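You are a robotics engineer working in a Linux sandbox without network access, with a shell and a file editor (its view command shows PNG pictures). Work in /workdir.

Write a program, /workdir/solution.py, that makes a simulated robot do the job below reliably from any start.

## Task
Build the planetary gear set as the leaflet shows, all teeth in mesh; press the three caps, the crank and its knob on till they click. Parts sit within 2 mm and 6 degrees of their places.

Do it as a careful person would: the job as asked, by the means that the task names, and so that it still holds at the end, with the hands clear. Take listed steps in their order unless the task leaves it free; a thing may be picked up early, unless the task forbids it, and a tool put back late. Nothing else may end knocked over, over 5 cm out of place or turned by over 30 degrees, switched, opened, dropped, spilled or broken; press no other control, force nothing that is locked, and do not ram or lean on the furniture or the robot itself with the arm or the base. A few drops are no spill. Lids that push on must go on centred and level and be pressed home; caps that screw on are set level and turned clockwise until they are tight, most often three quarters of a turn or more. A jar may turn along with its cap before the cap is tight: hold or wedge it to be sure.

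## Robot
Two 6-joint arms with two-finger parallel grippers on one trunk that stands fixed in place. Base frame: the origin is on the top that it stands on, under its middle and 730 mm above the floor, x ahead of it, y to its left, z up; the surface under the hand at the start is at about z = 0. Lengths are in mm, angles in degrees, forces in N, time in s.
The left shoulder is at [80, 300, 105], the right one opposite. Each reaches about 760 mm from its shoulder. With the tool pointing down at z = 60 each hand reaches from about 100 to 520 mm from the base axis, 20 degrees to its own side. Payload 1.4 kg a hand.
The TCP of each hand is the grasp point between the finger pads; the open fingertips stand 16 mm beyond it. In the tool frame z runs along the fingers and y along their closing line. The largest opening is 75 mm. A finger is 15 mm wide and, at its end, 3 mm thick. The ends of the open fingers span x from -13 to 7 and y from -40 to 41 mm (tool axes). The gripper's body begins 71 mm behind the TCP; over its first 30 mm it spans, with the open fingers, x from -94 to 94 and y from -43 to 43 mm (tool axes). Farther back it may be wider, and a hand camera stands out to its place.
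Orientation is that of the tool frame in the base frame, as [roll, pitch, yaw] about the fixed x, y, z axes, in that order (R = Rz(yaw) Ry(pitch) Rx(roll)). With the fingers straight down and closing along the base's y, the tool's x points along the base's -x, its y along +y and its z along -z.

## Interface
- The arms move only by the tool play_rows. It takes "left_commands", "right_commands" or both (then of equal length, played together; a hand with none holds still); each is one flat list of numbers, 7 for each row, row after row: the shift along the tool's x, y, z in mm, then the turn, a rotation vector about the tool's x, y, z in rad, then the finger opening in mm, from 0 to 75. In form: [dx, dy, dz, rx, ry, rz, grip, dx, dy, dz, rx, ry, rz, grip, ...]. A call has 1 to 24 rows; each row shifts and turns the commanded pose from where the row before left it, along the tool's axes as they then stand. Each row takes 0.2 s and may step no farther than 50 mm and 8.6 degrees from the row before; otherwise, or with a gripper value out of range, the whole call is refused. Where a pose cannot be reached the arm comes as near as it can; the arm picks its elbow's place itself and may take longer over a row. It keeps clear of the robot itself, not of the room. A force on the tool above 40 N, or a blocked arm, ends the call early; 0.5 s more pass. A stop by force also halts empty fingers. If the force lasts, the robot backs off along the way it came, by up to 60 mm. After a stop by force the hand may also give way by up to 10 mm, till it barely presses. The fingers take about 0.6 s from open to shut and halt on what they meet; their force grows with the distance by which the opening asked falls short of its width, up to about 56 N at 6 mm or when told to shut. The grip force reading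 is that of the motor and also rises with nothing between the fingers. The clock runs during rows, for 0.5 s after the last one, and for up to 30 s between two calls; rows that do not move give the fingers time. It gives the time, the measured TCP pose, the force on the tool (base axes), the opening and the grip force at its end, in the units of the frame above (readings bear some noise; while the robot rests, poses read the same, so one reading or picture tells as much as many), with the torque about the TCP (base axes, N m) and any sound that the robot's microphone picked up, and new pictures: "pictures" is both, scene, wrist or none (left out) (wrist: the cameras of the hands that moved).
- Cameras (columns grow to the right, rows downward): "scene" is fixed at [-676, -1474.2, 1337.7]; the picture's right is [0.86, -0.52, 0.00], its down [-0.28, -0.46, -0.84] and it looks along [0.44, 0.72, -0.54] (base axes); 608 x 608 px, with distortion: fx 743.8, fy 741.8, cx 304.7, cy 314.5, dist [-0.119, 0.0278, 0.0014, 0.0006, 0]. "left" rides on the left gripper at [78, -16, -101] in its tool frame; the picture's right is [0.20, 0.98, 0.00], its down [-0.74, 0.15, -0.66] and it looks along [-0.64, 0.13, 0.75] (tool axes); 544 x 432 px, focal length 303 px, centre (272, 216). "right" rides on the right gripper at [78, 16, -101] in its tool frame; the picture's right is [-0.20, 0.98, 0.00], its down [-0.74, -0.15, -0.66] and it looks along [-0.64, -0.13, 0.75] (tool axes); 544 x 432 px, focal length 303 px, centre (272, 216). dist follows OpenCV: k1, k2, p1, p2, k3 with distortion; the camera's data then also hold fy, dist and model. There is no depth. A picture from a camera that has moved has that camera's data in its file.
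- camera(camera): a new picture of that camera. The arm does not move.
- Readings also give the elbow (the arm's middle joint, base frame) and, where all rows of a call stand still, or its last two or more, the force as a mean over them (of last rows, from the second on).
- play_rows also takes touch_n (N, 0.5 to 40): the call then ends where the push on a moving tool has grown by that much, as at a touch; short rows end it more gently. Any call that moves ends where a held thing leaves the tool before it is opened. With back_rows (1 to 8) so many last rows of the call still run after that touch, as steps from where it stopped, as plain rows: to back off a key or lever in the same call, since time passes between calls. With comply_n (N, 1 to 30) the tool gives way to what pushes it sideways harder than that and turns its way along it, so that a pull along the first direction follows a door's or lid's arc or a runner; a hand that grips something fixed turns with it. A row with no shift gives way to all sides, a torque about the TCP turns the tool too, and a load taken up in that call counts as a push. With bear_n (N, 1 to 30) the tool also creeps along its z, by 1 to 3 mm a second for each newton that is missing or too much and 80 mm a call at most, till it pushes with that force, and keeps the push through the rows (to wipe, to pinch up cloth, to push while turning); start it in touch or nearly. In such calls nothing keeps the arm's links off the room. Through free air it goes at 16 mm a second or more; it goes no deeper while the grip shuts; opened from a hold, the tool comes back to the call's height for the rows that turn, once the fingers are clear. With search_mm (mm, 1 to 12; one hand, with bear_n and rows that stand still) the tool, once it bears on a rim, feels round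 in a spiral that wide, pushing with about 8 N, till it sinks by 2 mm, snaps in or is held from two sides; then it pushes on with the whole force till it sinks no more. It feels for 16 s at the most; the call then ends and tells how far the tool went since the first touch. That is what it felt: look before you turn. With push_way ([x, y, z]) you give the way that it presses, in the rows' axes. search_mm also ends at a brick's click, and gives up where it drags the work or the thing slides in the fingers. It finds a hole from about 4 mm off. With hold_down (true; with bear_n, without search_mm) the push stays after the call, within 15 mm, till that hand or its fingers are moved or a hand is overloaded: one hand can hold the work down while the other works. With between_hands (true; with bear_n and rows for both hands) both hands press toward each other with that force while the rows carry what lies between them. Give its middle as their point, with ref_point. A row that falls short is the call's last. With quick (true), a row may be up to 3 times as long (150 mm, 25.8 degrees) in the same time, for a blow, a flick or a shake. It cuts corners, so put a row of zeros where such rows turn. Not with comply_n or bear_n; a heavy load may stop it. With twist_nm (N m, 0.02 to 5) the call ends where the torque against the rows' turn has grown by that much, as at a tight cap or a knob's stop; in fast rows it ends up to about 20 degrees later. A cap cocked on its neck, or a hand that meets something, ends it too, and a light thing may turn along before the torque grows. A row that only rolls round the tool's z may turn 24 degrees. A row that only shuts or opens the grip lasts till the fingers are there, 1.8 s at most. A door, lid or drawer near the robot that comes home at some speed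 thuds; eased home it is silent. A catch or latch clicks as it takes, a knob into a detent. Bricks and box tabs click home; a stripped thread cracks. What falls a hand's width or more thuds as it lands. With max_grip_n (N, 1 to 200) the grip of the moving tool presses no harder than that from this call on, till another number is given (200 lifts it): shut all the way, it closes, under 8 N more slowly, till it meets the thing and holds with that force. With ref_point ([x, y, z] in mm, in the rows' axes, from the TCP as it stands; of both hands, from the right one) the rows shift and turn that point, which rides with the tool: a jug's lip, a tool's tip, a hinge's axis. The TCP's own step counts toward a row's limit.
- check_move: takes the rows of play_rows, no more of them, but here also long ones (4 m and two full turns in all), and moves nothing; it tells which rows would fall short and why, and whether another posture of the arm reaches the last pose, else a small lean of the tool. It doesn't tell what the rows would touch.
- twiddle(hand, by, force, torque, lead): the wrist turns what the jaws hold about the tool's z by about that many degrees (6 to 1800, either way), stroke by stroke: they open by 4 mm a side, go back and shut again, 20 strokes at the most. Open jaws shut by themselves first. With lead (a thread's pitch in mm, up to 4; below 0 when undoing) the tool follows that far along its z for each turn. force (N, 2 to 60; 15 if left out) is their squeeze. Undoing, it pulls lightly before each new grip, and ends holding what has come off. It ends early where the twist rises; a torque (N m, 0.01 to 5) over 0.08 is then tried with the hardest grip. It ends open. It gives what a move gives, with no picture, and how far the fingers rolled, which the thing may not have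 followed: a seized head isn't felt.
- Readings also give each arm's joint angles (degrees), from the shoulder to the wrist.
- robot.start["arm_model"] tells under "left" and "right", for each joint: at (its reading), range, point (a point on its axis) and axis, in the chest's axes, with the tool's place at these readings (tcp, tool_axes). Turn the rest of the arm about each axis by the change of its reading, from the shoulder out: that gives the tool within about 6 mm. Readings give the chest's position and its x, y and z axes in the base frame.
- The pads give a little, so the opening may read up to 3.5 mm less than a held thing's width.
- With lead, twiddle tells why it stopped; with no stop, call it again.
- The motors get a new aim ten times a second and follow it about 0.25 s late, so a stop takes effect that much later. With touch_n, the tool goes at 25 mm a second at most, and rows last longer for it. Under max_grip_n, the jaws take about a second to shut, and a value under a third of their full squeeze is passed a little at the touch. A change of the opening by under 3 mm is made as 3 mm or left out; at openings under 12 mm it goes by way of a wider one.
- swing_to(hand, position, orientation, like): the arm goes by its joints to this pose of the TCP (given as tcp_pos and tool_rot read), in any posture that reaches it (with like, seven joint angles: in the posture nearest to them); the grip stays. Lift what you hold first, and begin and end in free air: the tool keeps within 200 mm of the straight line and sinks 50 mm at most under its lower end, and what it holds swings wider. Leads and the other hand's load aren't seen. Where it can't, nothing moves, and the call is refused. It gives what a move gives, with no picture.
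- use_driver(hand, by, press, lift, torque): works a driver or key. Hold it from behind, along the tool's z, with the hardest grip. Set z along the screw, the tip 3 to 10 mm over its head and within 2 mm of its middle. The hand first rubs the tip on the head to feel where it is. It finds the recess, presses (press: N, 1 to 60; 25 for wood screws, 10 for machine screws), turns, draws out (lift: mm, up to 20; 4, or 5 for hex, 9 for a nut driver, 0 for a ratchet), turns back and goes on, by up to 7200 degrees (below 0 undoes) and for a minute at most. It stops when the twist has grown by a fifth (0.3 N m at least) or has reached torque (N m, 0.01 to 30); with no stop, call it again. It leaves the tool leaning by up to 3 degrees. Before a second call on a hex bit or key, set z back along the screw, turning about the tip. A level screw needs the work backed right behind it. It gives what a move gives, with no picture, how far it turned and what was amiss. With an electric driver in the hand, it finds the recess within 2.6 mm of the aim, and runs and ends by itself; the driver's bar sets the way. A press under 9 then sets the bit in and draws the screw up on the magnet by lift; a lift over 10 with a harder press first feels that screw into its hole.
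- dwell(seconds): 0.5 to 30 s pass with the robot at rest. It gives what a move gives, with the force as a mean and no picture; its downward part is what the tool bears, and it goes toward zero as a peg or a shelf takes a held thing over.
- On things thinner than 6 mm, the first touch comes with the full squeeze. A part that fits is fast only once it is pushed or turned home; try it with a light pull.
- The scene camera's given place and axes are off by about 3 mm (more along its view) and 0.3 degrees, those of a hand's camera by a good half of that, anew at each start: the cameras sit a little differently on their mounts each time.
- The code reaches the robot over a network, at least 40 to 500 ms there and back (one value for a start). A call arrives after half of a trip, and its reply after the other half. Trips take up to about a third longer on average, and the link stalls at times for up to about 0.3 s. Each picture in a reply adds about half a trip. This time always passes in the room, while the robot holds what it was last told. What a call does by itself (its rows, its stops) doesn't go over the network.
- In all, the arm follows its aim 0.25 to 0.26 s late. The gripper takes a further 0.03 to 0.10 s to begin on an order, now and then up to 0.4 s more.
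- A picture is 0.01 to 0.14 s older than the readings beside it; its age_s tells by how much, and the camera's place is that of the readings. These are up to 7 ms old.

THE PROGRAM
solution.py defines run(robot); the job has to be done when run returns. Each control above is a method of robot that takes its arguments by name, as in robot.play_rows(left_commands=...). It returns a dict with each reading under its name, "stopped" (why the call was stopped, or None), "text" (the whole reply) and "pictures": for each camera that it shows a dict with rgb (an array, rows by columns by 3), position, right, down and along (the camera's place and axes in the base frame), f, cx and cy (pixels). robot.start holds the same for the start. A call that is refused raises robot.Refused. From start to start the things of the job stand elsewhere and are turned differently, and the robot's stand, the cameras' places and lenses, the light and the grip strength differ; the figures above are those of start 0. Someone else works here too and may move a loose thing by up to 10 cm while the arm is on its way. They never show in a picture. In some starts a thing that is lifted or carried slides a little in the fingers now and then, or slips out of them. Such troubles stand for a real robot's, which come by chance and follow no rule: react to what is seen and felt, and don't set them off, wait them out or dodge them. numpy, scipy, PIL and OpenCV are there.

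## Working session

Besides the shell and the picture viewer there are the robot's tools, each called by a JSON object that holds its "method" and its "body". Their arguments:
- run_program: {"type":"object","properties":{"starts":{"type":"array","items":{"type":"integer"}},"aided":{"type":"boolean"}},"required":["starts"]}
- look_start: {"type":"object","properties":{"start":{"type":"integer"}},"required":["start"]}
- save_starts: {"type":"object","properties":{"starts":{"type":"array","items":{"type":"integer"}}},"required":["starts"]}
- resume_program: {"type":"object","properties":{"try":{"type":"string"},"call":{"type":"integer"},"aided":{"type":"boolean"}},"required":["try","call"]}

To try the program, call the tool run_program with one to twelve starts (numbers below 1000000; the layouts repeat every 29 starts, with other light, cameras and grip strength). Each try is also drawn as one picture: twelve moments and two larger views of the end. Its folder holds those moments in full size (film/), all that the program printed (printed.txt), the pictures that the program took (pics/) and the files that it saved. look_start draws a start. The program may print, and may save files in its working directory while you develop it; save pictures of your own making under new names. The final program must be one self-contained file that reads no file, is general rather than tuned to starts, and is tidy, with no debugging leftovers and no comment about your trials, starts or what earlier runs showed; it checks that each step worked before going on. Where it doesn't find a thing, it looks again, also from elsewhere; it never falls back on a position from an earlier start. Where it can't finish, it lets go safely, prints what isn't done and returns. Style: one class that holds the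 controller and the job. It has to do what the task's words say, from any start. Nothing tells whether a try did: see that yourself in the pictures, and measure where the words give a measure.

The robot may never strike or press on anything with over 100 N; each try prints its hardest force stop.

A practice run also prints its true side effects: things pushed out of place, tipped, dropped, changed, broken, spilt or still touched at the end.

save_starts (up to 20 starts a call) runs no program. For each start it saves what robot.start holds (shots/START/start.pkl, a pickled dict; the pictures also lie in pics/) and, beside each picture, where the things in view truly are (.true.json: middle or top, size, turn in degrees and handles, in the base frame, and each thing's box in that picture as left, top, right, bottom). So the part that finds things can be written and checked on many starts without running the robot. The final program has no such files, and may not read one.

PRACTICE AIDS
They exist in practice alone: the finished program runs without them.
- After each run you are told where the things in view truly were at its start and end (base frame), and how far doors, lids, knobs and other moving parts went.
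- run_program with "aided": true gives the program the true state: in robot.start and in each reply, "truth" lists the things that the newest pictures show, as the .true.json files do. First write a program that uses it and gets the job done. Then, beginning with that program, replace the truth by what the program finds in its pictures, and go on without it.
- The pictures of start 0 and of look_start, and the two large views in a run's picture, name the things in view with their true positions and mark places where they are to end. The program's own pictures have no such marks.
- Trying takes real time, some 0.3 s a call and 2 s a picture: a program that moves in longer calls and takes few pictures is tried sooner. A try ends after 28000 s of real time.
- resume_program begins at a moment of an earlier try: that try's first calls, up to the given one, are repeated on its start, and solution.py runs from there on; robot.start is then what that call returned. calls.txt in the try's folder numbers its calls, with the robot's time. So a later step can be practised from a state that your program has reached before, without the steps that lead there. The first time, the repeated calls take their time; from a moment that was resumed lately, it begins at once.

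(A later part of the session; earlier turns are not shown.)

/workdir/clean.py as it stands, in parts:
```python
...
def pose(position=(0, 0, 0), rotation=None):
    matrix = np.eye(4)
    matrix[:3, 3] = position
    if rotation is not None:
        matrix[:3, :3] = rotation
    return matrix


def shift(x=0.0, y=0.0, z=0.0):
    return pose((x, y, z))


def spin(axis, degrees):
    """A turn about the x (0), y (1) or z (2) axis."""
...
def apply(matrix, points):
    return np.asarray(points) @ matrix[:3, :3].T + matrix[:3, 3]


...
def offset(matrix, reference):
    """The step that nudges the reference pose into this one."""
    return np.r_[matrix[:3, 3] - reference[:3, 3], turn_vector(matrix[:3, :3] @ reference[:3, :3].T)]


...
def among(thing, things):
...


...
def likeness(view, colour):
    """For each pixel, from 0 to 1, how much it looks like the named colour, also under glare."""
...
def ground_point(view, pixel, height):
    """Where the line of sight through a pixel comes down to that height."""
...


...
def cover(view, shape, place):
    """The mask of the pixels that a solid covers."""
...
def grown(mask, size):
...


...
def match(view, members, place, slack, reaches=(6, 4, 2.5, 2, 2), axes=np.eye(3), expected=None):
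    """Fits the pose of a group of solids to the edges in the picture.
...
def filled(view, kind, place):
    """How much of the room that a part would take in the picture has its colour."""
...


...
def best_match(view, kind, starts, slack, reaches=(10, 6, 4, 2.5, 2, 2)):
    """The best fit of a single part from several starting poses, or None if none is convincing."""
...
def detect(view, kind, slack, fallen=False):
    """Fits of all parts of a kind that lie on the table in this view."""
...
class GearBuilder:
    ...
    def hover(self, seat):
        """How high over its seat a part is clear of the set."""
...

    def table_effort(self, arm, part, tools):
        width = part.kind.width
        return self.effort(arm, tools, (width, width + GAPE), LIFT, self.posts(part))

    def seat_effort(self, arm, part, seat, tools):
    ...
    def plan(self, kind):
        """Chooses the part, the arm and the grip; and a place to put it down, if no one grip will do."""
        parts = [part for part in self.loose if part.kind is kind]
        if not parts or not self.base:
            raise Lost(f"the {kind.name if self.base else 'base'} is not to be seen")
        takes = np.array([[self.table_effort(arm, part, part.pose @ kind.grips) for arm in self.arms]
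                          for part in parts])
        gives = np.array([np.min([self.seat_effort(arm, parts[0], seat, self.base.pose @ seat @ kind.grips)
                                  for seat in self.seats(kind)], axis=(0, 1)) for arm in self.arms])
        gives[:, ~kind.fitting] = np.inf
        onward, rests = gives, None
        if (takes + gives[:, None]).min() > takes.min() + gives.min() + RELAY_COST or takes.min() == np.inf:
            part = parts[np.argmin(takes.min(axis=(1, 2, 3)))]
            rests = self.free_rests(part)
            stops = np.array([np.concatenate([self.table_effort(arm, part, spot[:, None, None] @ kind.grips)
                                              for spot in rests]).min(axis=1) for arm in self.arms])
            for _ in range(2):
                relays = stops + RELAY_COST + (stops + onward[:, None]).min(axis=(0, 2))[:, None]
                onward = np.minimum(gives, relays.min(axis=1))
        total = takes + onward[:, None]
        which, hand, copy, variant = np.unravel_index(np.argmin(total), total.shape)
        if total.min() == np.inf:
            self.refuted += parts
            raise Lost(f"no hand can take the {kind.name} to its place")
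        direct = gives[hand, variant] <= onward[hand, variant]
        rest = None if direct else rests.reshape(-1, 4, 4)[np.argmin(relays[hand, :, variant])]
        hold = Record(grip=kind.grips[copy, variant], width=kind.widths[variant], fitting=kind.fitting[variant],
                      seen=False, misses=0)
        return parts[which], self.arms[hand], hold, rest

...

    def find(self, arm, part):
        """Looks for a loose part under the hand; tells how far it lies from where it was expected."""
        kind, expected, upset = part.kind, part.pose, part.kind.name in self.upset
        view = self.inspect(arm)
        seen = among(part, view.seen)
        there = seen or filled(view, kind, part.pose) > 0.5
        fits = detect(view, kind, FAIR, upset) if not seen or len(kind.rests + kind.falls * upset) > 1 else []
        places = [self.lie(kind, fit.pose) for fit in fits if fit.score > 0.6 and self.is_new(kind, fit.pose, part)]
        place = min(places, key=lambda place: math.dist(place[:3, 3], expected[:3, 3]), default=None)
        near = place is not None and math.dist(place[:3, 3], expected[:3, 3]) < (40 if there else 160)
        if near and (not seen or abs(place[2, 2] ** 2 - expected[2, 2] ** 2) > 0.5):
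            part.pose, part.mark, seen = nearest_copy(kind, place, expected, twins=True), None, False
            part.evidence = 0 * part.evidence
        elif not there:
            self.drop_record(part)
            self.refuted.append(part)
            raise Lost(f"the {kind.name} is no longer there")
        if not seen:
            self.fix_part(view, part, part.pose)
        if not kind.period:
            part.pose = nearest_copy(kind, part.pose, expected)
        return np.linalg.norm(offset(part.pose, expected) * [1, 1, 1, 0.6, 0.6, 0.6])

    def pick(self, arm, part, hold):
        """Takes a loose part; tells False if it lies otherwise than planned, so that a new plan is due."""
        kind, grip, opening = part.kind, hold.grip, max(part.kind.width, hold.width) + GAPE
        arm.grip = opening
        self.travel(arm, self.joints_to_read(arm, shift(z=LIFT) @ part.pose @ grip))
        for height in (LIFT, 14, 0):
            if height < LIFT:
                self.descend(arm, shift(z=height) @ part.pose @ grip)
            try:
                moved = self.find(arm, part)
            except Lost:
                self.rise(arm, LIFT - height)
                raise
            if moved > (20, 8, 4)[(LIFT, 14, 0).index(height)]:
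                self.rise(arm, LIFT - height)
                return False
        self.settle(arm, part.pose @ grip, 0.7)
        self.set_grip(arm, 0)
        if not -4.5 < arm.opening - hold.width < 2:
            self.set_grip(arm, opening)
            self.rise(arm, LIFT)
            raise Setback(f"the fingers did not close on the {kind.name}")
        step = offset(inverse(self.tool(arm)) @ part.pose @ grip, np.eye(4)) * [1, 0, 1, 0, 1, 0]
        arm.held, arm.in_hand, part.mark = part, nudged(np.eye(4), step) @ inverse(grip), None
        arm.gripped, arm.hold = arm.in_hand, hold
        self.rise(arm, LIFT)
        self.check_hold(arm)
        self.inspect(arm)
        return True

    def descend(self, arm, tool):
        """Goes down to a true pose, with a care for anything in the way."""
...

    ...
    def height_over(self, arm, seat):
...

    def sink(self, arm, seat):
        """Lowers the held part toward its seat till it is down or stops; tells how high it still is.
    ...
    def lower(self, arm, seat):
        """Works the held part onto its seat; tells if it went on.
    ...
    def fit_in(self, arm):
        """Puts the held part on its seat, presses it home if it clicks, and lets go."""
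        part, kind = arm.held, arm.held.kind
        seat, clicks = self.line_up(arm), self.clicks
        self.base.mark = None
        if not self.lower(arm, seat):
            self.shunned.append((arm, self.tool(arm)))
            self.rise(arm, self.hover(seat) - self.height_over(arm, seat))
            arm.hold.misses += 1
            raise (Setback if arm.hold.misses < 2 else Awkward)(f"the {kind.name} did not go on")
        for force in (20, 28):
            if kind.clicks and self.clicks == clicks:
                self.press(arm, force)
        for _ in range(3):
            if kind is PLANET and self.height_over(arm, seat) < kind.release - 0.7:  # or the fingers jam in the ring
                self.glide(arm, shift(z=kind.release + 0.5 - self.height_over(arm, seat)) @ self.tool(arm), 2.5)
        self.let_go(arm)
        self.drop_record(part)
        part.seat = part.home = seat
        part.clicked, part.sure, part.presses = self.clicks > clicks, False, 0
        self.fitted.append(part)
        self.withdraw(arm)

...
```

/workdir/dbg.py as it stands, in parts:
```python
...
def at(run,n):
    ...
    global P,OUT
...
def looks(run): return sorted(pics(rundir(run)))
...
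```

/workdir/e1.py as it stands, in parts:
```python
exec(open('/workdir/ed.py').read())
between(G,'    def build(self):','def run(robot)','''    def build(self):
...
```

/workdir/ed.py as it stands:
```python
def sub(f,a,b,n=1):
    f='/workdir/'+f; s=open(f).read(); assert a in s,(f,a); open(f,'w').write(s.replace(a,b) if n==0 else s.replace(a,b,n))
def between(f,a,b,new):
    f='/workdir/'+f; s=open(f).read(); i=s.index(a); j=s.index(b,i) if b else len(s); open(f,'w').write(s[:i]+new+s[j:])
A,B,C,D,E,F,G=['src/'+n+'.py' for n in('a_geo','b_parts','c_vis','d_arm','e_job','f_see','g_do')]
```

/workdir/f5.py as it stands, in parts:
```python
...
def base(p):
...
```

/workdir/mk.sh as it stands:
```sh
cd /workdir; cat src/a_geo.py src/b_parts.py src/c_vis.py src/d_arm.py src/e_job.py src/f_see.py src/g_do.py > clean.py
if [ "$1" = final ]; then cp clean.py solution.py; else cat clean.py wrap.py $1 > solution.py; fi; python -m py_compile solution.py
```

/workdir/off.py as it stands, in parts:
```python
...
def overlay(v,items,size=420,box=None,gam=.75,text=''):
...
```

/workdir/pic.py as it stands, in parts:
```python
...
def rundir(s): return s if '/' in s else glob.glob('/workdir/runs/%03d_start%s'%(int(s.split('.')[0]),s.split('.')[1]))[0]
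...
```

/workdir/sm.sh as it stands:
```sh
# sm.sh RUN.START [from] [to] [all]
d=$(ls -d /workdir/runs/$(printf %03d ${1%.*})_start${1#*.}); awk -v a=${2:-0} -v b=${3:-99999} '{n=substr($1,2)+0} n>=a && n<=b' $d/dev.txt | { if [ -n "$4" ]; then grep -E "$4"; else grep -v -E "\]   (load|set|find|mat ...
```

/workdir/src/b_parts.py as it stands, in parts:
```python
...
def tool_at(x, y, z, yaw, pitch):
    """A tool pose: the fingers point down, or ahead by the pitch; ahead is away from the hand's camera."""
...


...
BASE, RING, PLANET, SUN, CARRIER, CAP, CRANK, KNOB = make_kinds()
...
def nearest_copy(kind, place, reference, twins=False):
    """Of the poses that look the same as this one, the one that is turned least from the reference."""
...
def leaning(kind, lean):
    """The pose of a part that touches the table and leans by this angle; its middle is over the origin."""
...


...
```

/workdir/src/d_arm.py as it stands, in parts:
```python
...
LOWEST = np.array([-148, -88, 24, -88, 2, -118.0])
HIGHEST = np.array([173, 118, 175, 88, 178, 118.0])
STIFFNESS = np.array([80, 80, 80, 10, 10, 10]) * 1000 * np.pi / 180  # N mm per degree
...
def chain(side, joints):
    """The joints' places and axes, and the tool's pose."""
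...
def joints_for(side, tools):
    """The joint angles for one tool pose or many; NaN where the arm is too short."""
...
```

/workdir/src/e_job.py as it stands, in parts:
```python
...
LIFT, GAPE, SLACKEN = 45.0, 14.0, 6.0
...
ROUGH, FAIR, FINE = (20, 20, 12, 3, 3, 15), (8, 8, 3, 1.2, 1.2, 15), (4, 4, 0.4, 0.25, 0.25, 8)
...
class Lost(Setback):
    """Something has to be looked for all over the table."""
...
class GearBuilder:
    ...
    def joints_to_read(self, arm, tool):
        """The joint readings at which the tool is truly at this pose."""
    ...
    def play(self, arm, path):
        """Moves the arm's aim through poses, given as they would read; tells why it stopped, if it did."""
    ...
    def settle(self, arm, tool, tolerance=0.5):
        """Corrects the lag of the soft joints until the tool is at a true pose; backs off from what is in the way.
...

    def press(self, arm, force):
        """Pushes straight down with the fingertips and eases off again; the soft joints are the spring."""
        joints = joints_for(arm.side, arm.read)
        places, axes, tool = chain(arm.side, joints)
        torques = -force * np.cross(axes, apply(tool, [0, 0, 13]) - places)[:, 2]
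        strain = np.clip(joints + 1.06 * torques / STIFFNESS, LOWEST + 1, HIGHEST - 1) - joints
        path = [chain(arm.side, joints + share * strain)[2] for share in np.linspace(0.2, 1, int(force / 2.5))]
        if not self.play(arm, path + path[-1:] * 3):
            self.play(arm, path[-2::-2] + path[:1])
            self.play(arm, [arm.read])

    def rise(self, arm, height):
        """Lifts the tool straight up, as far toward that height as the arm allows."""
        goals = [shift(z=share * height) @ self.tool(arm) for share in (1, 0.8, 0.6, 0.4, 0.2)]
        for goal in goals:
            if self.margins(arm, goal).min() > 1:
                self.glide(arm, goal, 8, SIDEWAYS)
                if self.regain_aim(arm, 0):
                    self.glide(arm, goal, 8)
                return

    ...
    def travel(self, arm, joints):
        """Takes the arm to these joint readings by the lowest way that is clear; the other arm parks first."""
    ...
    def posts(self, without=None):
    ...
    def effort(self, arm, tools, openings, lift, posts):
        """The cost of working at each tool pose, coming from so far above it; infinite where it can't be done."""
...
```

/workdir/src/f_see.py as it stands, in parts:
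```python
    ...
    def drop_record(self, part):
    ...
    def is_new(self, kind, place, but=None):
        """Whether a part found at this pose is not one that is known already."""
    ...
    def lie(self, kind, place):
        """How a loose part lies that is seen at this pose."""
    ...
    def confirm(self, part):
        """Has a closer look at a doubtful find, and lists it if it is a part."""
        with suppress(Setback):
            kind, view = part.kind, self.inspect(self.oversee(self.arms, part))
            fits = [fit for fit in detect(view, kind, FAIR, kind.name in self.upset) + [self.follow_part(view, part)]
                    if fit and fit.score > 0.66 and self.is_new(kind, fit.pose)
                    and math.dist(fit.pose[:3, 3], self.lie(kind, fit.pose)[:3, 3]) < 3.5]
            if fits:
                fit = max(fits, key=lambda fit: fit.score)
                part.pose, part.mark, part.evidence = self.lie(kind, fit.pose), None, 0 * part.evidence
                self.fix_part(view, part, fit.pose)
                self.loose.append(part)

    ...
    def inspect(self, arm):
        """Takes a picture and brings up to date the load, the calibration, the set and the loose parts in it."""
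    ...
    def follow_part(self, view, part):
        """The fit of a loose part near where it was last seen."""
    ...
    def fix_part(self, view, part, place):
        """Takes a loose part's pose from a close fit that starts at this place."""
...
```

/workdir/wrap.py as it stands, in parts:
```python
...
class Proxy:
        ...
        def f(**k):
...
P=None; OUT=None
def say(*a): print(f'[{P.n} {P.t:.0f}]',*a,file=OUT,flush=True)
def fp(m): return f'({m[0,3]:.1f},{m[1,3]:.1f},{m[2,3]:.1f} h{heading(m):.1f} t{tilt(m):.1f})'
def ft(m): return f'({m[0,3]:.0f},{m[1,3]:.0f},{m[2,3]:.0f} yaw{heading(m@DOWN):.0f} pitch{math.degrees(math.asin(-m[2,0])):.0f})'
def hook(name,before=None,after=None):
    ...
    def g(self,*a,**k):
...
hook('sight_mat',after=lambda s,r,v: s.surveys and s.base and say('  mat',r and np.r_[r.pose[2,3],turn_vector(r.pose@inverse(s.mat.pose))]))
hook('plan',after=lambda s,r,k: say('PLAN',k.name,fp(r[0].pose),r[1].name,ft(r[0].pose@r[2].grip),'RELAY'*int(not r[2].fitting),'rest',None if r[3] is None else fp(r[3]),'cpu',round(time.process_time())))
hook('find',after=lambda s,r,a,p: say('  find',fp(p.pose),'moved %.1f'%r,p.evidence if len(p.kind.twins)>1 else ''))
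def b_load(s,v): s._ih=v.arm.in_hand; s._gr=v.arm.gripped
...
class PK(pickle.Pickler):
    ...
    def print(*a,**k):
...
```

```bash
cd /workdir && cat > x_press.py <<'EOF'
def main(g):
    arm=g.arms[0]; arm.grip=0
    g.play(arm,[tool_at(500,250,60,0,10)])
    for z in range(50,-10,-6):
        g.play(arm,[tool_at(500,250,z,0,10)])
        if arm.read[2,3]-z>7: break
    print('touch',z,arm.read[:3,3],arm.force)
    home=arm.read
    for force,dwell,single in ((33,3,0),(33,3,1),(33,6,1),(33,10,1)):
        joints=joints_for(arm.side,home); places,axes,tool=chain(arm.side,joints)
        torques=-force*np.cross(axes,apply(tool,[0,0,13])-places)[:,2]; strain=1.06*torques/STIFFNESS
        path=[chain(arm.side,joints+s*strain)[2] for s in np.linspace(.2,1,9)]
        r=g.play(arm,path+path[-1:]*dwell+(path[-3::-2] if single else []))
        print(force,dwell,single,strain.round(1),r,arm.read[:3,3],g.reply['text'].split('\n')[-1][:100])
        g.play(arm,[home]*3)
EOF
sh mk.sh x_press.py
```

```text
(no output)
```

{"method": "run_program", "body": {"starts": [82]}}

```text
start 82: the program ran to its end; ended at 31 s after 17 calls; force stops 0; side effects: none; picture: runs/039_start82/film.png
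truly, at the start (base frame, mm): gear base middle [416.0, -50.0, 18.0], turned 158.0 degrees; ring gear middle [421.0, 189.0, 6.0], turned -95.0 degrees; planet gear middle [362.0, -177.0, 6.0], turned 178.0 degrees; planet gear middle [376.0, 83.0, 6.0], turned 14.0 degrees; planet gear middle [482.0, -259.0, 6.0], turned -22.0 degrees; sun gear middle [199.0, -178.0, 21.0], turned -157.0 degrees; planet carrier middle [306.0, 120.0, 4.0], turned -94.0 degrees; pin cap middle [231.0, 186.0, 6.0], turned -103.0 degrees; pin cap middle [216.0, -240.0, 6.0], turned 55.0 degrees; pin cap middle [301.0, -181.0, 6.0], turned 108.0 degrees; crank arm middle [378.0, -280.0, 9.0], turned -85.0 degrees; crank knob middle [214.0, 110.0, 7.0], turned -59.0 degrees; vise head middle [390.0, -355.0, 23.0], turned -98.0 degrees; square stem middle [485.0, -380.0, 60.0], turned -90.0 degrees; rotary crank middle [317.0, -369.0, 12.0], turned -80.0 degrees; brass sleeve middle [400.0, -425.0, 18.0], turned -82.0 degrees
truly, at the end (base frame, mm): gear base middle [416.0, -50.0, 18.0], turned 158.0 degrees; ring gear middle [421.0, 189.0, 6.0], turned -95.0 degrees; planet gear middle [362.0, -177.0, 6.0], turned 178.0 degrees; planet gear middle [376.0, 83.0, 6.0], turned 14.0 degrees; planet gear middle [482.0, -259.0, 6.0], turned -22.0 degrees; sun gear middle [199.0, -178.0, 21.0], turned -157.0 degrees; planet carrier middle [306.0, 120.0, 4.0], turned -94.0 degrees; pin cap middle [231.0, 186.0, 6.0], turned -103.0 degrees; pin cap middle [216.0, -240.0, 6.0], turned 55.0 degrees; pin cap middle [301.0, -181.0, 6.0], turned 108.0 degrees; crank arm middle [378.0, -280.0, 9.0], turned -85.0 degrees; crank knob middle [214.0, 110.0, 7.0], turned -59.0 degrees; vise head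 middle [390.0, -355.0, 23.0], turned -98.0 degrees; square stem middle [485.0, -380.0, 60.0], turned -90.0 degrees; rotary crank middle [317.0, -369.0, 12.0], turned -80.0 degrees; brass sleeve middle [400.0, -425.0, 18.0], turned -82.0 degrees
touch 8 [501.1 250.1  16.6] [-1.1  0.8  3.1]
33 3 0 [-0.  10.7  6.3  0.4  0.2  0. ] None [496.5 250.9   6. ] chest axes: [[1.0, 0.0, 0.0005], [0.0, 1.0, 0.0003], [-0.0005, -0.0003, 1.0]]
33 3 1 [-0.  10.7  6.3  0.4  0.2  0. ] None [502.4 249.4  16.4] chest axes: [[1.0, 0.0, 0.0001], [0.0, 1.0, 0.0001], [-0.0001, -0.0001, 1.0]]
33 6 1 [-0.  10.7  6.3  0.4  0.2  0. ] None [502.5 251.5  16.1] chest axes: [[1.0, 0.0, 0.0001], [0.0, 1.0, 0.0001], [-0.0001, -0.0001, 1.0]]
33 10 1 [-0.  10.7  6.3  0.4  0.2  0. ] None [500.1 251.1  15.9] chest axes: [[1.0, 0.0, 0.0001], [0.0, 1.0, 0.0001], [-0.0001, -0.0001, 1.0]]
```

```bash
cd /workdir && cat > x_press.py <<'EOF'
def main(g):
    arm=g.arms[0]; arm.grip=0
    g.play(arm,[tool_at(520,330,120,0,10)]); g.play(arm,[tool_at(560,330,60,0,45)])
    for z in range(50,-10,-6):
        g.play(arm,[tool_at(560,330,z,0,45)])
        if arm.read[2,3]-z>7: break
    print('touch',z,arm.read[:3,3],arm.force)
    home=arm.read
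    for force,dwell,single in ((30,3,0),(30,4,1),(30,10,1),(34,4,1),(34,3,0)):
        joints=joints_for(arm.side,home); places,axes,tool=chain(arm.side,joints)
        torques=-force*np.cross(axes,apply(tool,[0,0,13])-places)[:,2]; strain=1.06*torques/STIFFNESS
        path=[chain(arm.side,joints+s*strain)[2] for s in np.linspace(.1,1,9)]
        r=g.play(arm,path+path[-1:]*dwell+(path[-2::-1] if single else []))
        print(force,dwell,single,strain.round(1),'lag %.0f'%np.linalg.norm(offset(path[-1],home)[:3]),r,arm.read[:3,3],P.log[-1].get('left_mean force'))
        g.play(arm,[home]*3)
EOF
sh mk.sh x_press.py
```

```text
(no output)
```

{"method": "run_program", "body": {"starts": [82]}}

```text
start 82: the program ran to its end; ended at 32 s after 20 calls; force stops 0; side effects: none; picture: runs/040_start82/film.png
truly, at the start (base frame, mm): gear base middle [416.0, -50.0, 18.0], turned 158.0 degrees; ring gear middle [421.0, 189.0, 6.0], turned -95.0 degrees; planet gear middle [362.0, -177.0, 6.0], turned 178.0 degrees; planet gear middle [376.0, 83.0, 6.0], turned 14.0 degrees; planet gear middle [482.0, -259.0, 6.0], turned -22.0 degrees; sun gear middle [199.0, -178.0, 21.0], turned -157.0 degrees; planet carrier middle [306.0, 120.0, 4.0], turned -94.0 degrees; pin cap middle [231.0, 186.0, 6.0], turned -103.0 degrees; pin cap middle [216.0, -240.0, 6.0], turned 55.0 degrees; pin cap middle [301.0, -181.0, 6.0], turned 108.0 degrees; crank arm middle [378.0, -280.0, 9.0], turned -85.0 degrees; crank knob middle [214.0, 110.0, 7.0], turned -59.0 degrees; vise head middle [390.0, -355.0, 23.0], turned -98.0 degrees; square stem middle [485.0, -380.0, 60.0], turned -90.0 degrees; rotary crank middle [317.0, -369.0, 12.0], turned -80.0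 degrees; brass sleeve middle [400.0, -425.0, 18.0], turned -82.0 degrees
truly, at the end (base frame, mm): gear base middle [416.0, -50.0, 18.0], turned 158.0 degrees; ring gear middle [421.0, 189.0, 6.0], turned -95.0 degrees; planet gear middle [362.0, -177.0, 6.0], turned 178.0 degrees; planet gear middle [376.0, 83.0, 6.0], turned 14.0 degrees; planet gear middle [482.0, -259.0, 6.0], turned -22.0 degrees; sun gear middle [199.0, -178.0, 21.0], turned -157.0 degrees; planet carrier middle [306.0, 120.0, 4.0], turned -94.0 degrees; pin cap middle [231.0, 186.0, 6.0], turned -103.0 degrees; pin cap middle [216.0, -240.0, 6.0], turned 55.0 degrees; pin cap middle [301.0, -181.0, 6.0], turned 108.0 degrees; crank arm middle [378.0, -280.0, 9.0], turned -85.0 degrees; crank knob middle [214.0, 110.0, 7.0], turned -59.0 degrees; vise head middle [390.0, -355.0, 23.0], turned -98.0 degrees; square stem middle [485.0, -380.0, 60.0], turned -90.0 degrees; rotary crank middle [317.0, -369.0, 12.0], turned -80.0 degrees; brass sleeve middle [400.0, -425.0, 18.0], turned -82.0 degrees
touch 8 [561.  330.1  17.5] [-2.7 -0.6  5.5]
30 3 0 [-0.  11.2  8.4 27.   0.9  0. ] lag 240 stopped in row 12 (left hand): the arm was blocked (hand on something outside); the commanded pose is now the measured one [566.8 330.5  20.6] [3.98, -0.22, 28.8]
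30 4 1 [-0.  11.2  8.4 27.   0.9  0. ] lag 240 stopped in row 12 (left hand): the arm was blocked (hand on something outside); the commanded pose is now the measured one [568.5 330.1  16.4] None
30 10 1 [-0.  11.2  8.4 27.   0.9  0. ] lag 240 stopped in row 12 (left hand): the arm was blocked (hand on something outside); the commanded pose is now the measured one [569.2 329.3  16.4] None
34 4 1 [-0.  12.7  9.5 30.7  1.   0. ] lag 268 stopped in row 11 (left hand): the arm was blocked (hand on something outside); the commanded pose is now the measured one [567.1 329.3  21.3] None
34 3 0 [-0.  12.7  9.5 30.7  1.   0. ] lag 268 stopped in row 11 (left hand): the arm was blocked (hand on something outside); the commanded pose is now the measured one [566.7 330.1  16.5] [4.53, -1.05, 33.32]
```

```bash
cd /workdir && W=200 sh sm.sh 38.85 566 660 "mat|find|CONFIRM|left|right" | tail -22; cat > /tmp/q.py <<'EOF'
import sys; sys.path.insert(0,'/workdir')
from dbg import *
import dbg,re
for run in ['38.79','38.80','38.81','38.82','38.83','38.84','38.85','38.86']:
    out=[];kind=None;k=0
    for l in open(rundir(run)+'/dev.txt'):
        if 'PLAN' in l: kind=l.split('PLAN ')[1].split(' (')[0]; k=0
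        m=re.match(r'\[(\d+) \d+\]   find \(([-\d.]+),([-\d.]+),',l)
        if not m: continue
        k+=1
        if k>1 or kind not in('pin cap','crank knob','planet gear'): continue
        g,arm=at(run,int(m[1])); dbg.OUT=open('/dev/null','w'); v=g.inspect(arm)
        p=min(g.loose,key=lambda p:math.dist(p.pose[:2,3],(float(m[2]),float(m[3])))); f=g.follow_part(v,p)
        if f: out.append('%s%s %.1f'%(kind.split()[-1][0],'w' if likeness(v,'wood')[grown(cover(v,p.kind.shape,p.pose),19)>0].mean()>.3 else '',(f.pose-p.pose)[2,3]))
    print(run,' | '.join(out))
EOF
python /tmp/q.py
```

```text
[651 1113]   mat [-0.05  0.07  0.14  0.2 ]
[651 1113]   mat [-0.09 -0.11 -0.07  0.06]
[651 1113]   mat [-0.97 -0.13 -0.12  0.04]
[651 1113]   mat [ 0.23  0.08  0.15 -0.09]
[651 1113]   mat [-0.04  0.05  0.12 -0.14]
[651 1113]   mat [ 0.64 -0.02  0.12  0.12]
[651 1113]   mat [-0.02  0.12  0.03  0.17]
[651 1113]   mat [0.81 0.11 0.15 0.19]
[651 1113]   mat [ 0.83 -0.39 -0.22 -0.09]
[651 1113]   mat [ 0.15 -0.06  0.09 -0.1 ]
[651 1113]   mat [ 0.31 -0.2   0.14  0.16]
[651 1113]   mat None
[651 1113]   mat None
[651 1113]   mat None
[651 1113]   mat None
[653 1142] OVERSEE left (228,-40,99 yaw15 pitch-10)
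[655 1143]   mat [ 0.03  0.02  0.18 -0.02]
[655 1143] CONFIRM crank knob (220.6,-38.8,7.5 h-46.6 t90.0) 0.9 False
[655 1143] CONFIRM crank knob (663.8,200.1,7.5 h-104.6 t90.0) 0.2 False
[655 1143] CONFIRM crank knob (688.4,256.7,7.5 h-78.3 t90.0) 0.2 False
[655 1143]     left [-1.47  0.53  0.49  1.4   1.28  0.74  0.05  0.01  0.34  1.29  0.94 -0.78 -3.84  0.14 -1.38] [  75.47  -14.94 -101.21]
[655 1143]     right [ 2.34 -0.14 -0.18 -2.82  2.31  2.78  0.06  0.05  0.21  0.59 -0.94  0.78  0.09  0.1  -0.65] [ 76.86  15.75 -99.7 ]
38.79 gw 0.2 | gw -0.3 | g -1.7 | c 0.1 | c -0.1 | c 0.3 | k -1.3
38.80 gw -0.6 | g -0.7 | g -0.3 | c -1.7 | cw -1.9 | c -1.6 | k -1.9 | k -1.9 | kw -1.7
38.81 g -1.5 | g -0.7 | g -1.3 | cw -2.0 | c -0.6 | c -1.4 | k -1.1
38.82 gw -1.1 | gw -0.8 | gw -0.3 | c -1.1 | cw -3.5 | cw -2.8 | kw -2.2
38.83 g -1.4 | gw -1.3 | gw -0.9 | cw -2.5 | c -1.7 | c -1.4
38.84 gw -1.6 | gw -1.0 | gw -0.2 | c -1.8 | c -3.1 | c -1.6 | kw -2.4 | kw -2.4
38.85 g -0.9 | gw -1.2 | gw -0.0 | cw -2.5 | c -2.5 | kw -2.8 | kw -2.6 | kw -2.4
38.86 g -0.8 | gw -1.7 | gw -0.3 | cw -1.5 | c -3.5 | c -0.1 | k -3.2 | k -2.7
```

```bash
cd /workdir && cp -r src src_038 && cat > /tmp/e.py <<'EOF'
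exec(open('/workdir/ed.py').read())
between(E,"    def press(self, arm, force):","    def rise(self",'''    def press(self, arm, force):
        """Pushes straight down with the fingertips and eases off again; the soft joints are the spring.

        An arm that lags by more than 150 mm counts as blocked and is let spring back, so the strain stays below that.
        """
        joints = joints_for(arm.side, arm.read)
        places, axes, tool = chain(arm.side, joints)
        torques = -force * np.cross(axes, apply(tool, [0, 0, 13]) - places)[:, 2]
        strain = np.clip(joints + 1.06 * torques / STIFFNESS, LOWEST + 1, HIGHEST - 1) - joints
        strain *= min(1, 148 / math.dist(chain(arm.side, joints + strain)[2][:3, 3], tool[:3, 3]))
        path = [chain(arm.side, joints + share * strain)[2] for share in np.linspace(0.2, 1, int(force / 2.5))]
        if not self.play(arm, path + path[-1:] * 3):
            self.play(arm, path[-2::-2] + path[:1])
            self.play(arm, [arm.read])

''')
sub(F,"""                    and math.dist(fit.pose[:3, 3], self.lie(kind, fit.pose)[:3, 3]) < 3.5]""",
      """                    and -8 < (fit.pose - self.lie(kind, fit.pose))[2, 3] < 3.5]""")
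between(G,"    def find(self, arm, part):","        self.settle(arm, part.pose @ grip, 0.7)",'''    def find(self, view, part):
        """Makes sure of a loose part in a close view, or finds it elsewhere in that view; tells if it is there."""
        kind, expected, upset = part.kind, part.pose, part.kind.name in self.upset
        seen = among(part, view.seen)
        there = seen or filled(view, kind, part.pose) > 0.4
        fits = detect(view, kind, FAIR, upset) if not seen or len(kind.rests + kind.falls * upset) > 1 else []
        places = [self.lie(kind, fit.pose) for fit in fits if fit.score > 0.6 and self.is_new(kind, fit.pose, part)]
        place = min(places, key=lambda place: math.dist(place[:3, 3], expected[:3, 3]), default=None)
        near = place is not None and math.dist(place[:3, 3], expected[:3, 3]) < (40 if there else 160)
        if near and (not seen or abs(place[2, 2] ** 2 - expected[2, 2] ** 2) > 0.5):
            part.pose, part.mark, part.evidence = nearest_copy(kind, place, expected, True), None, 0 * part.evidence
            seen, there = False, True
        if there and not seen:
            self.fix_part(view, part, part.pose)
        return there

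    def approach(self, arm, part, grip):
        """Brings the open fingers down round a loose part; tells False if it lies otherwise than planned."""
        self.travel(arm, self.joints_to_read(arm, shift(z=LIFT) @ part.pose @ grip))
        for height, tolerance in ((LIFT, 20), (14, 8), (0, 4)):
            expected = part.pose
            if height < LIFT:
                self.descend(arm, shift(z=height) @ expected @ grip)
            view = self.inspect(arm)
            if height and not self.find(view, part):
                self.drop_record(part)
                self.refuted.append(part)
                self.rise(arm, LIFT - height)
                raise Lost(f"the {part.kind.name} is no longer there")
            if not part.kind.period:
                part.pose = nearest_copy(part.kind, part.pose, expected)
            if np.linalg.norm(offset(part.pose, expected) * [1, 1, 1, 0.6, 0.6, 0.6]) > tolerance:
                self.rise(arm, LIFT - height)
                return False
        return True

    def pick(self, arm, part, hold):
        """Takes a loose part; tells False if a new plan is due."""
        kind, grip, opening = part.kind, hold.grip, hold.width + hold.gape
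        arm.grip = opening
        if not self.approach(arm, part, grip):
            return False
''')
between(G,"        if not self.lower(arm, seat):","        for _ in range(3):\n            if kind is PLANET",'''        seated = self.lower(arm, seat)
        for force in (20, 28):
            if seated and kind.clicks and self.clicks == clicks:
                self.press(arm, force)
                seated = self.height_over(arm, seat) < 4.5 or self.sink(arm, seat) < 3.8 or self.clicks > clicks
        if not seated:
            self.shunned.append((arm, self.tool(arm)))
            self.rise(arm, self.hover(seat) - self.height_over(arm, seat))
            arm.hold.misses += 1
            raise (Setback if arm.hold.misses < 2 else Awkward)(f"the {kind.name} did not go on")
''')
sub(G,'''    def table_effort(self, arm, part, tools):
        width = part.kind.width
        return self.effort(arm, tools, (width, width + GAPE), LIFT, self.posts(part))
''','''    def table_effort(self, arm, part, tools, gape=GAPE):
        width = part.kind.width
        return self.effort(arm, tools, (width, width + gape), LIFT, self.posts(part))
''')
sub(G,'''        if not parts or not self.base:
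''','''        if not parts or not self.base:
            self.refuted = []
''')
sub(G,'''        takes = np.array([[self.table_effort(arm, part, part.pose @ kind.grips) for arm in self.arms]
                          for part in parts])
''','''        for gape in (GAPE, GAPE / 2, GAPE / 4):
            takes = np.array([[self.table_effort(arm, part, part.pose @ kind.grips, gape) for arm in self.arms]
                              for part in parts])
            if takes.min() < np.inf:
                break
''')
sub(G,'''fitting=kind.fitting[variant],
                      seen=False, misses=0)''','''fitting=kind.fitting[variant],
                      gape=gape, seen=False, misses=0)''')
sub('wrap.py',"hook('find',after=lambda s,r,a,p: say('  find',fp(p.pose),'moved %.1f'%r,p.evidence if len(p.kind.twins)>1 else ''))",
 "hook('find',after=lambda s,r,v,p: say('  find',fp(p.pose),r,'' if among(p,v.seen) else 'UNSEEN',p.evidence if len(p.kind.twins)>1 else ''))\nhook('approach',after=lambda s,r,a,p,g: say('  find*',fp(p.pose),r,p.evidence if len(p.kind.twins)>1 else ''))")
sub('wrap.py',"'RELAY'*int(not r[2].fitting),","'RELAY'*int(not r[2].fitting),'TIGHT%.0f'%r[2].gape*(r[2].gape<GAPE),") if 0 else sub('wrap.py',"'RELAY'*int(not r[2].fitting),","'RELAY'*int(not r[2].fitting)+('TIGHT%.0f'%r[2].gape)*(r[2].gape<GAPE),")
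EOF
python /tmp/e.py; sh mk.sh; python lint.py | grep -v "no self"; cat > /tmp/q.py <<'EOF'
import sys; sys.path.insert(0,'/workdir')
from dbg import *
import dbg,re
for run in ['38.82','38.83']:
    n=[int(re.match(r'\[(\d+)',l)[1]) for l in open(rundir(run)+'/dev.txt') if 'no hand can take' in l][0]
    m=max(k for k in looks(run) if k<=n); g,arm=at(run,m); dbg.OUT=sys.stdout
    print(run,n,[(p.kind.name,fp(p.pose)) for p in g.loose],fp(g.base.pose))
    print(os.popen(f"grep -E 'knob' {rundir(run)}/dev.txt | awk '{{n=substr($1,2)+0}} n>={n-3} && n<={n+130}' | cut -c1-120").read())
EOF
python /tmp/q.py
```

```text
unused def __init__
1984 lines
38.82 711 [] (406.2,-57.4,0.0 h129.9 t0.0)
[711 1045] CONFIRM crank knob (424.4,-87.5,7.5 h151.7 t90.0) 0.35 True
[711 1045]     crank knob (424.4,-87.5,7.5 h151.7 t90.0) 0.35 [0. 0.]
[711] >> Setback: no hand can take the crank knob to its place.
[771 1164] CONFIRM crank knob (424.5,-87.8,7.5 h152.2 t90.0) 0.35 True
[771 1164]     crank knob (424.5,-87.8,7.5 h152.2 t90.0) 0.35 [0. 0.]
[771] >> Setback: no hand can take the crank knob to its place.
[831 1287] CONFIRM crank knob (424.3,-87.6,7.5 h151.9 t90.0) 0.35 True
[831 1287]     crank knob (424.3,-87.6,7.5 h151.9 t90.0) 0.35 [0. 0.]
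[831] >> Setback: no hand can take the crank knob to its place.

38.83 794 [] (398.9,22.7,0.0 h91.3 t0.0)
[794 1249] CONFIRM crank knob (598.1,104.8,7.5 h-67.1 t90.0) 0.3 True
[794 1249]     crank knob (598.1,104.8,7.5 h-67.1 t90.0) 0.3 [ 0.04 -0.04]
[794] >> Setback: no hand can take the crank knob to its place.
[852 1363] CONFIRM crank knob (598.1,104.8,7.5 h-67.1 t90.0) 0.3 False
[855 1369] CONFIRM crank knob (432.6,32.1,0.0 h8.2 t0.0) 0.26 False
[855 1369] CONFIRM crank knob (648.2,56.9,7.5 h-92.6 t90.0) 0.19 False
[855 1369] CONFIRM crank knob (639.3,20.4,7.5 h-106.9 t90.0) 0.17 False
[855 1369] CONFIRM crank knob (655.2,182.4,7.5 h-50.9 t90.0) 0.09 False
[855] >> Setback: the crank knob is not to be seen.
[913 1477] CONFIRM crank knob (597.8,104.1,7.5 h-67.4 t90.0) 0.3 True
[913 1477]     crank knob (597.8,104.1,7.5 h-67.4 t90.0) 0.3 [ 0.03 -0.03]
[913] >> Setback: no hand can take the crank knob to its place.
```

```bash
cd /workdir && cat > /tmp/q.py <<'EOF'
import sys; sys.path.insert(0,'/workdir')
from dbg import *
import dbg,re
ims=[]
for run,n in [('38.82',711),('38.82',650),('38.83',731),('38.83',855)]:
    m=max(k for k in looks(run) if k<=n); g,arm=at(run,m); dbg.OUT=open('/dev/null','w'); v=g.inspect(arm)
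    if len(g.fitted)==11: g.fitted.pop()
    mask=cv2.morphologyEx(((likeness(v,'green')>.4)&(v.hidden<.5)).astype('u1'),cv2.MORPH_OPEN,np.ones((3,3),'u1'))
    c,lab,st,cen=cv2.connectedComponentsWithStats(mask); k=1+np.argmax([st[i,4]*(math.dist(ground_point(v,cen[i],15)[:2],g.base.pose[:2,3])<45) for i in range(1,c)])
    at0=ground_point(v,cen[k],15.5)
    f=best_match(v,KNOB,[shift(*at0[:2],8)@spin(2,y)@leaning(KNOB,90) for y in range(0,180,15)],FAIR)
    print(run,n,f and (fp(f.pose),f.score))
    cc=cen[k]; ims.append(overlay(v,[(KNOB.shape,f.pose,v.hidden)] if f else [],380,np.r_[cc-70,cc+70],.75,run))
    if f:
        for tw in KNOB.twins:
            p=Record(kind=KNOB,pose=shift(z=15.5-apply(f.pose,KNOB.middle)[2])@f.pose@tw,mark=None,evidence=np.zeros(2)); g.loose=[p]
            try: r=g.plan(KNOB); print('   ',r[1].name,ft(p.pose@r[2].grip),r[2].gape,r[3] is None)
            except Setback as e: print('   ',e)
cv2.imwrite('v/a.png',np.hstack(ims))
EOF
python /tmp/q.py
```

```text
38.82 711 ('(424.7,-88.1,10.0 h148.4 t89.2)', np.float64(0.8084818067754078))
    no hand can take the crank knob to its place
    no hand can take the crank knob to its place
38.82 650 ('(426.1,-89.8,10.3 h149.8 t89.3)', np.float64(0.7550263435194942))
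    no hand can take the crank knob to its place
    no hand can take the crank knob to its place
38.83 731 ('(423.0,40.2,11.5 h49.4 t88.8)', np.float64(0.8664120603015075))
    no hand can take the crank knob to its place
    no hand can take the crank knob to its place
38.83 855 ('(437.9,31.6,11.4 h-126.2 t89.5)', np.float64(0.6390297684674752))
    no hand can take the crank knob to its place
    no hand can take the crank knob to its place
```

View /workdir/v/a.png

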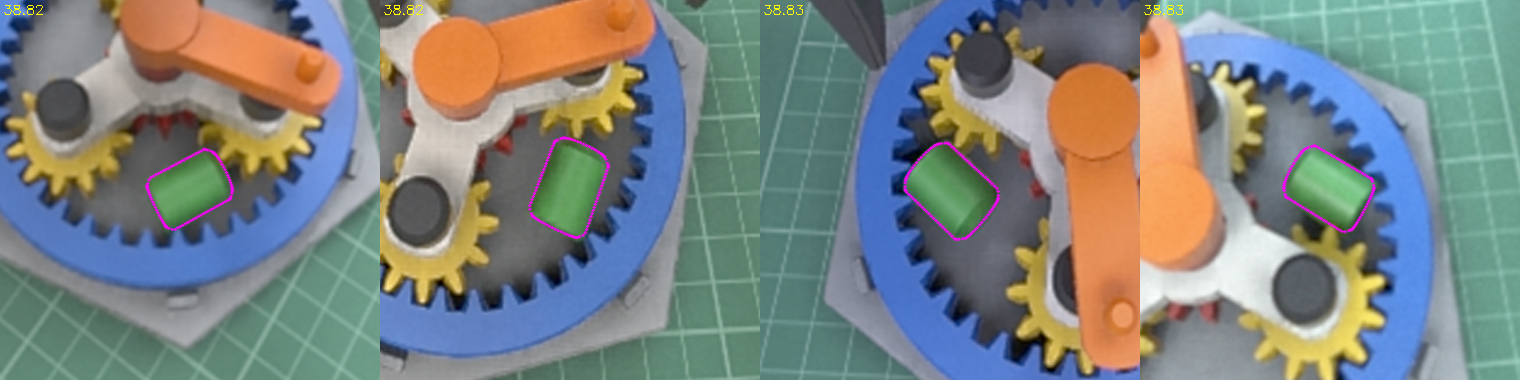

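```bash
cd /workdir; sh mk.sh
```

```text
(no output)
```

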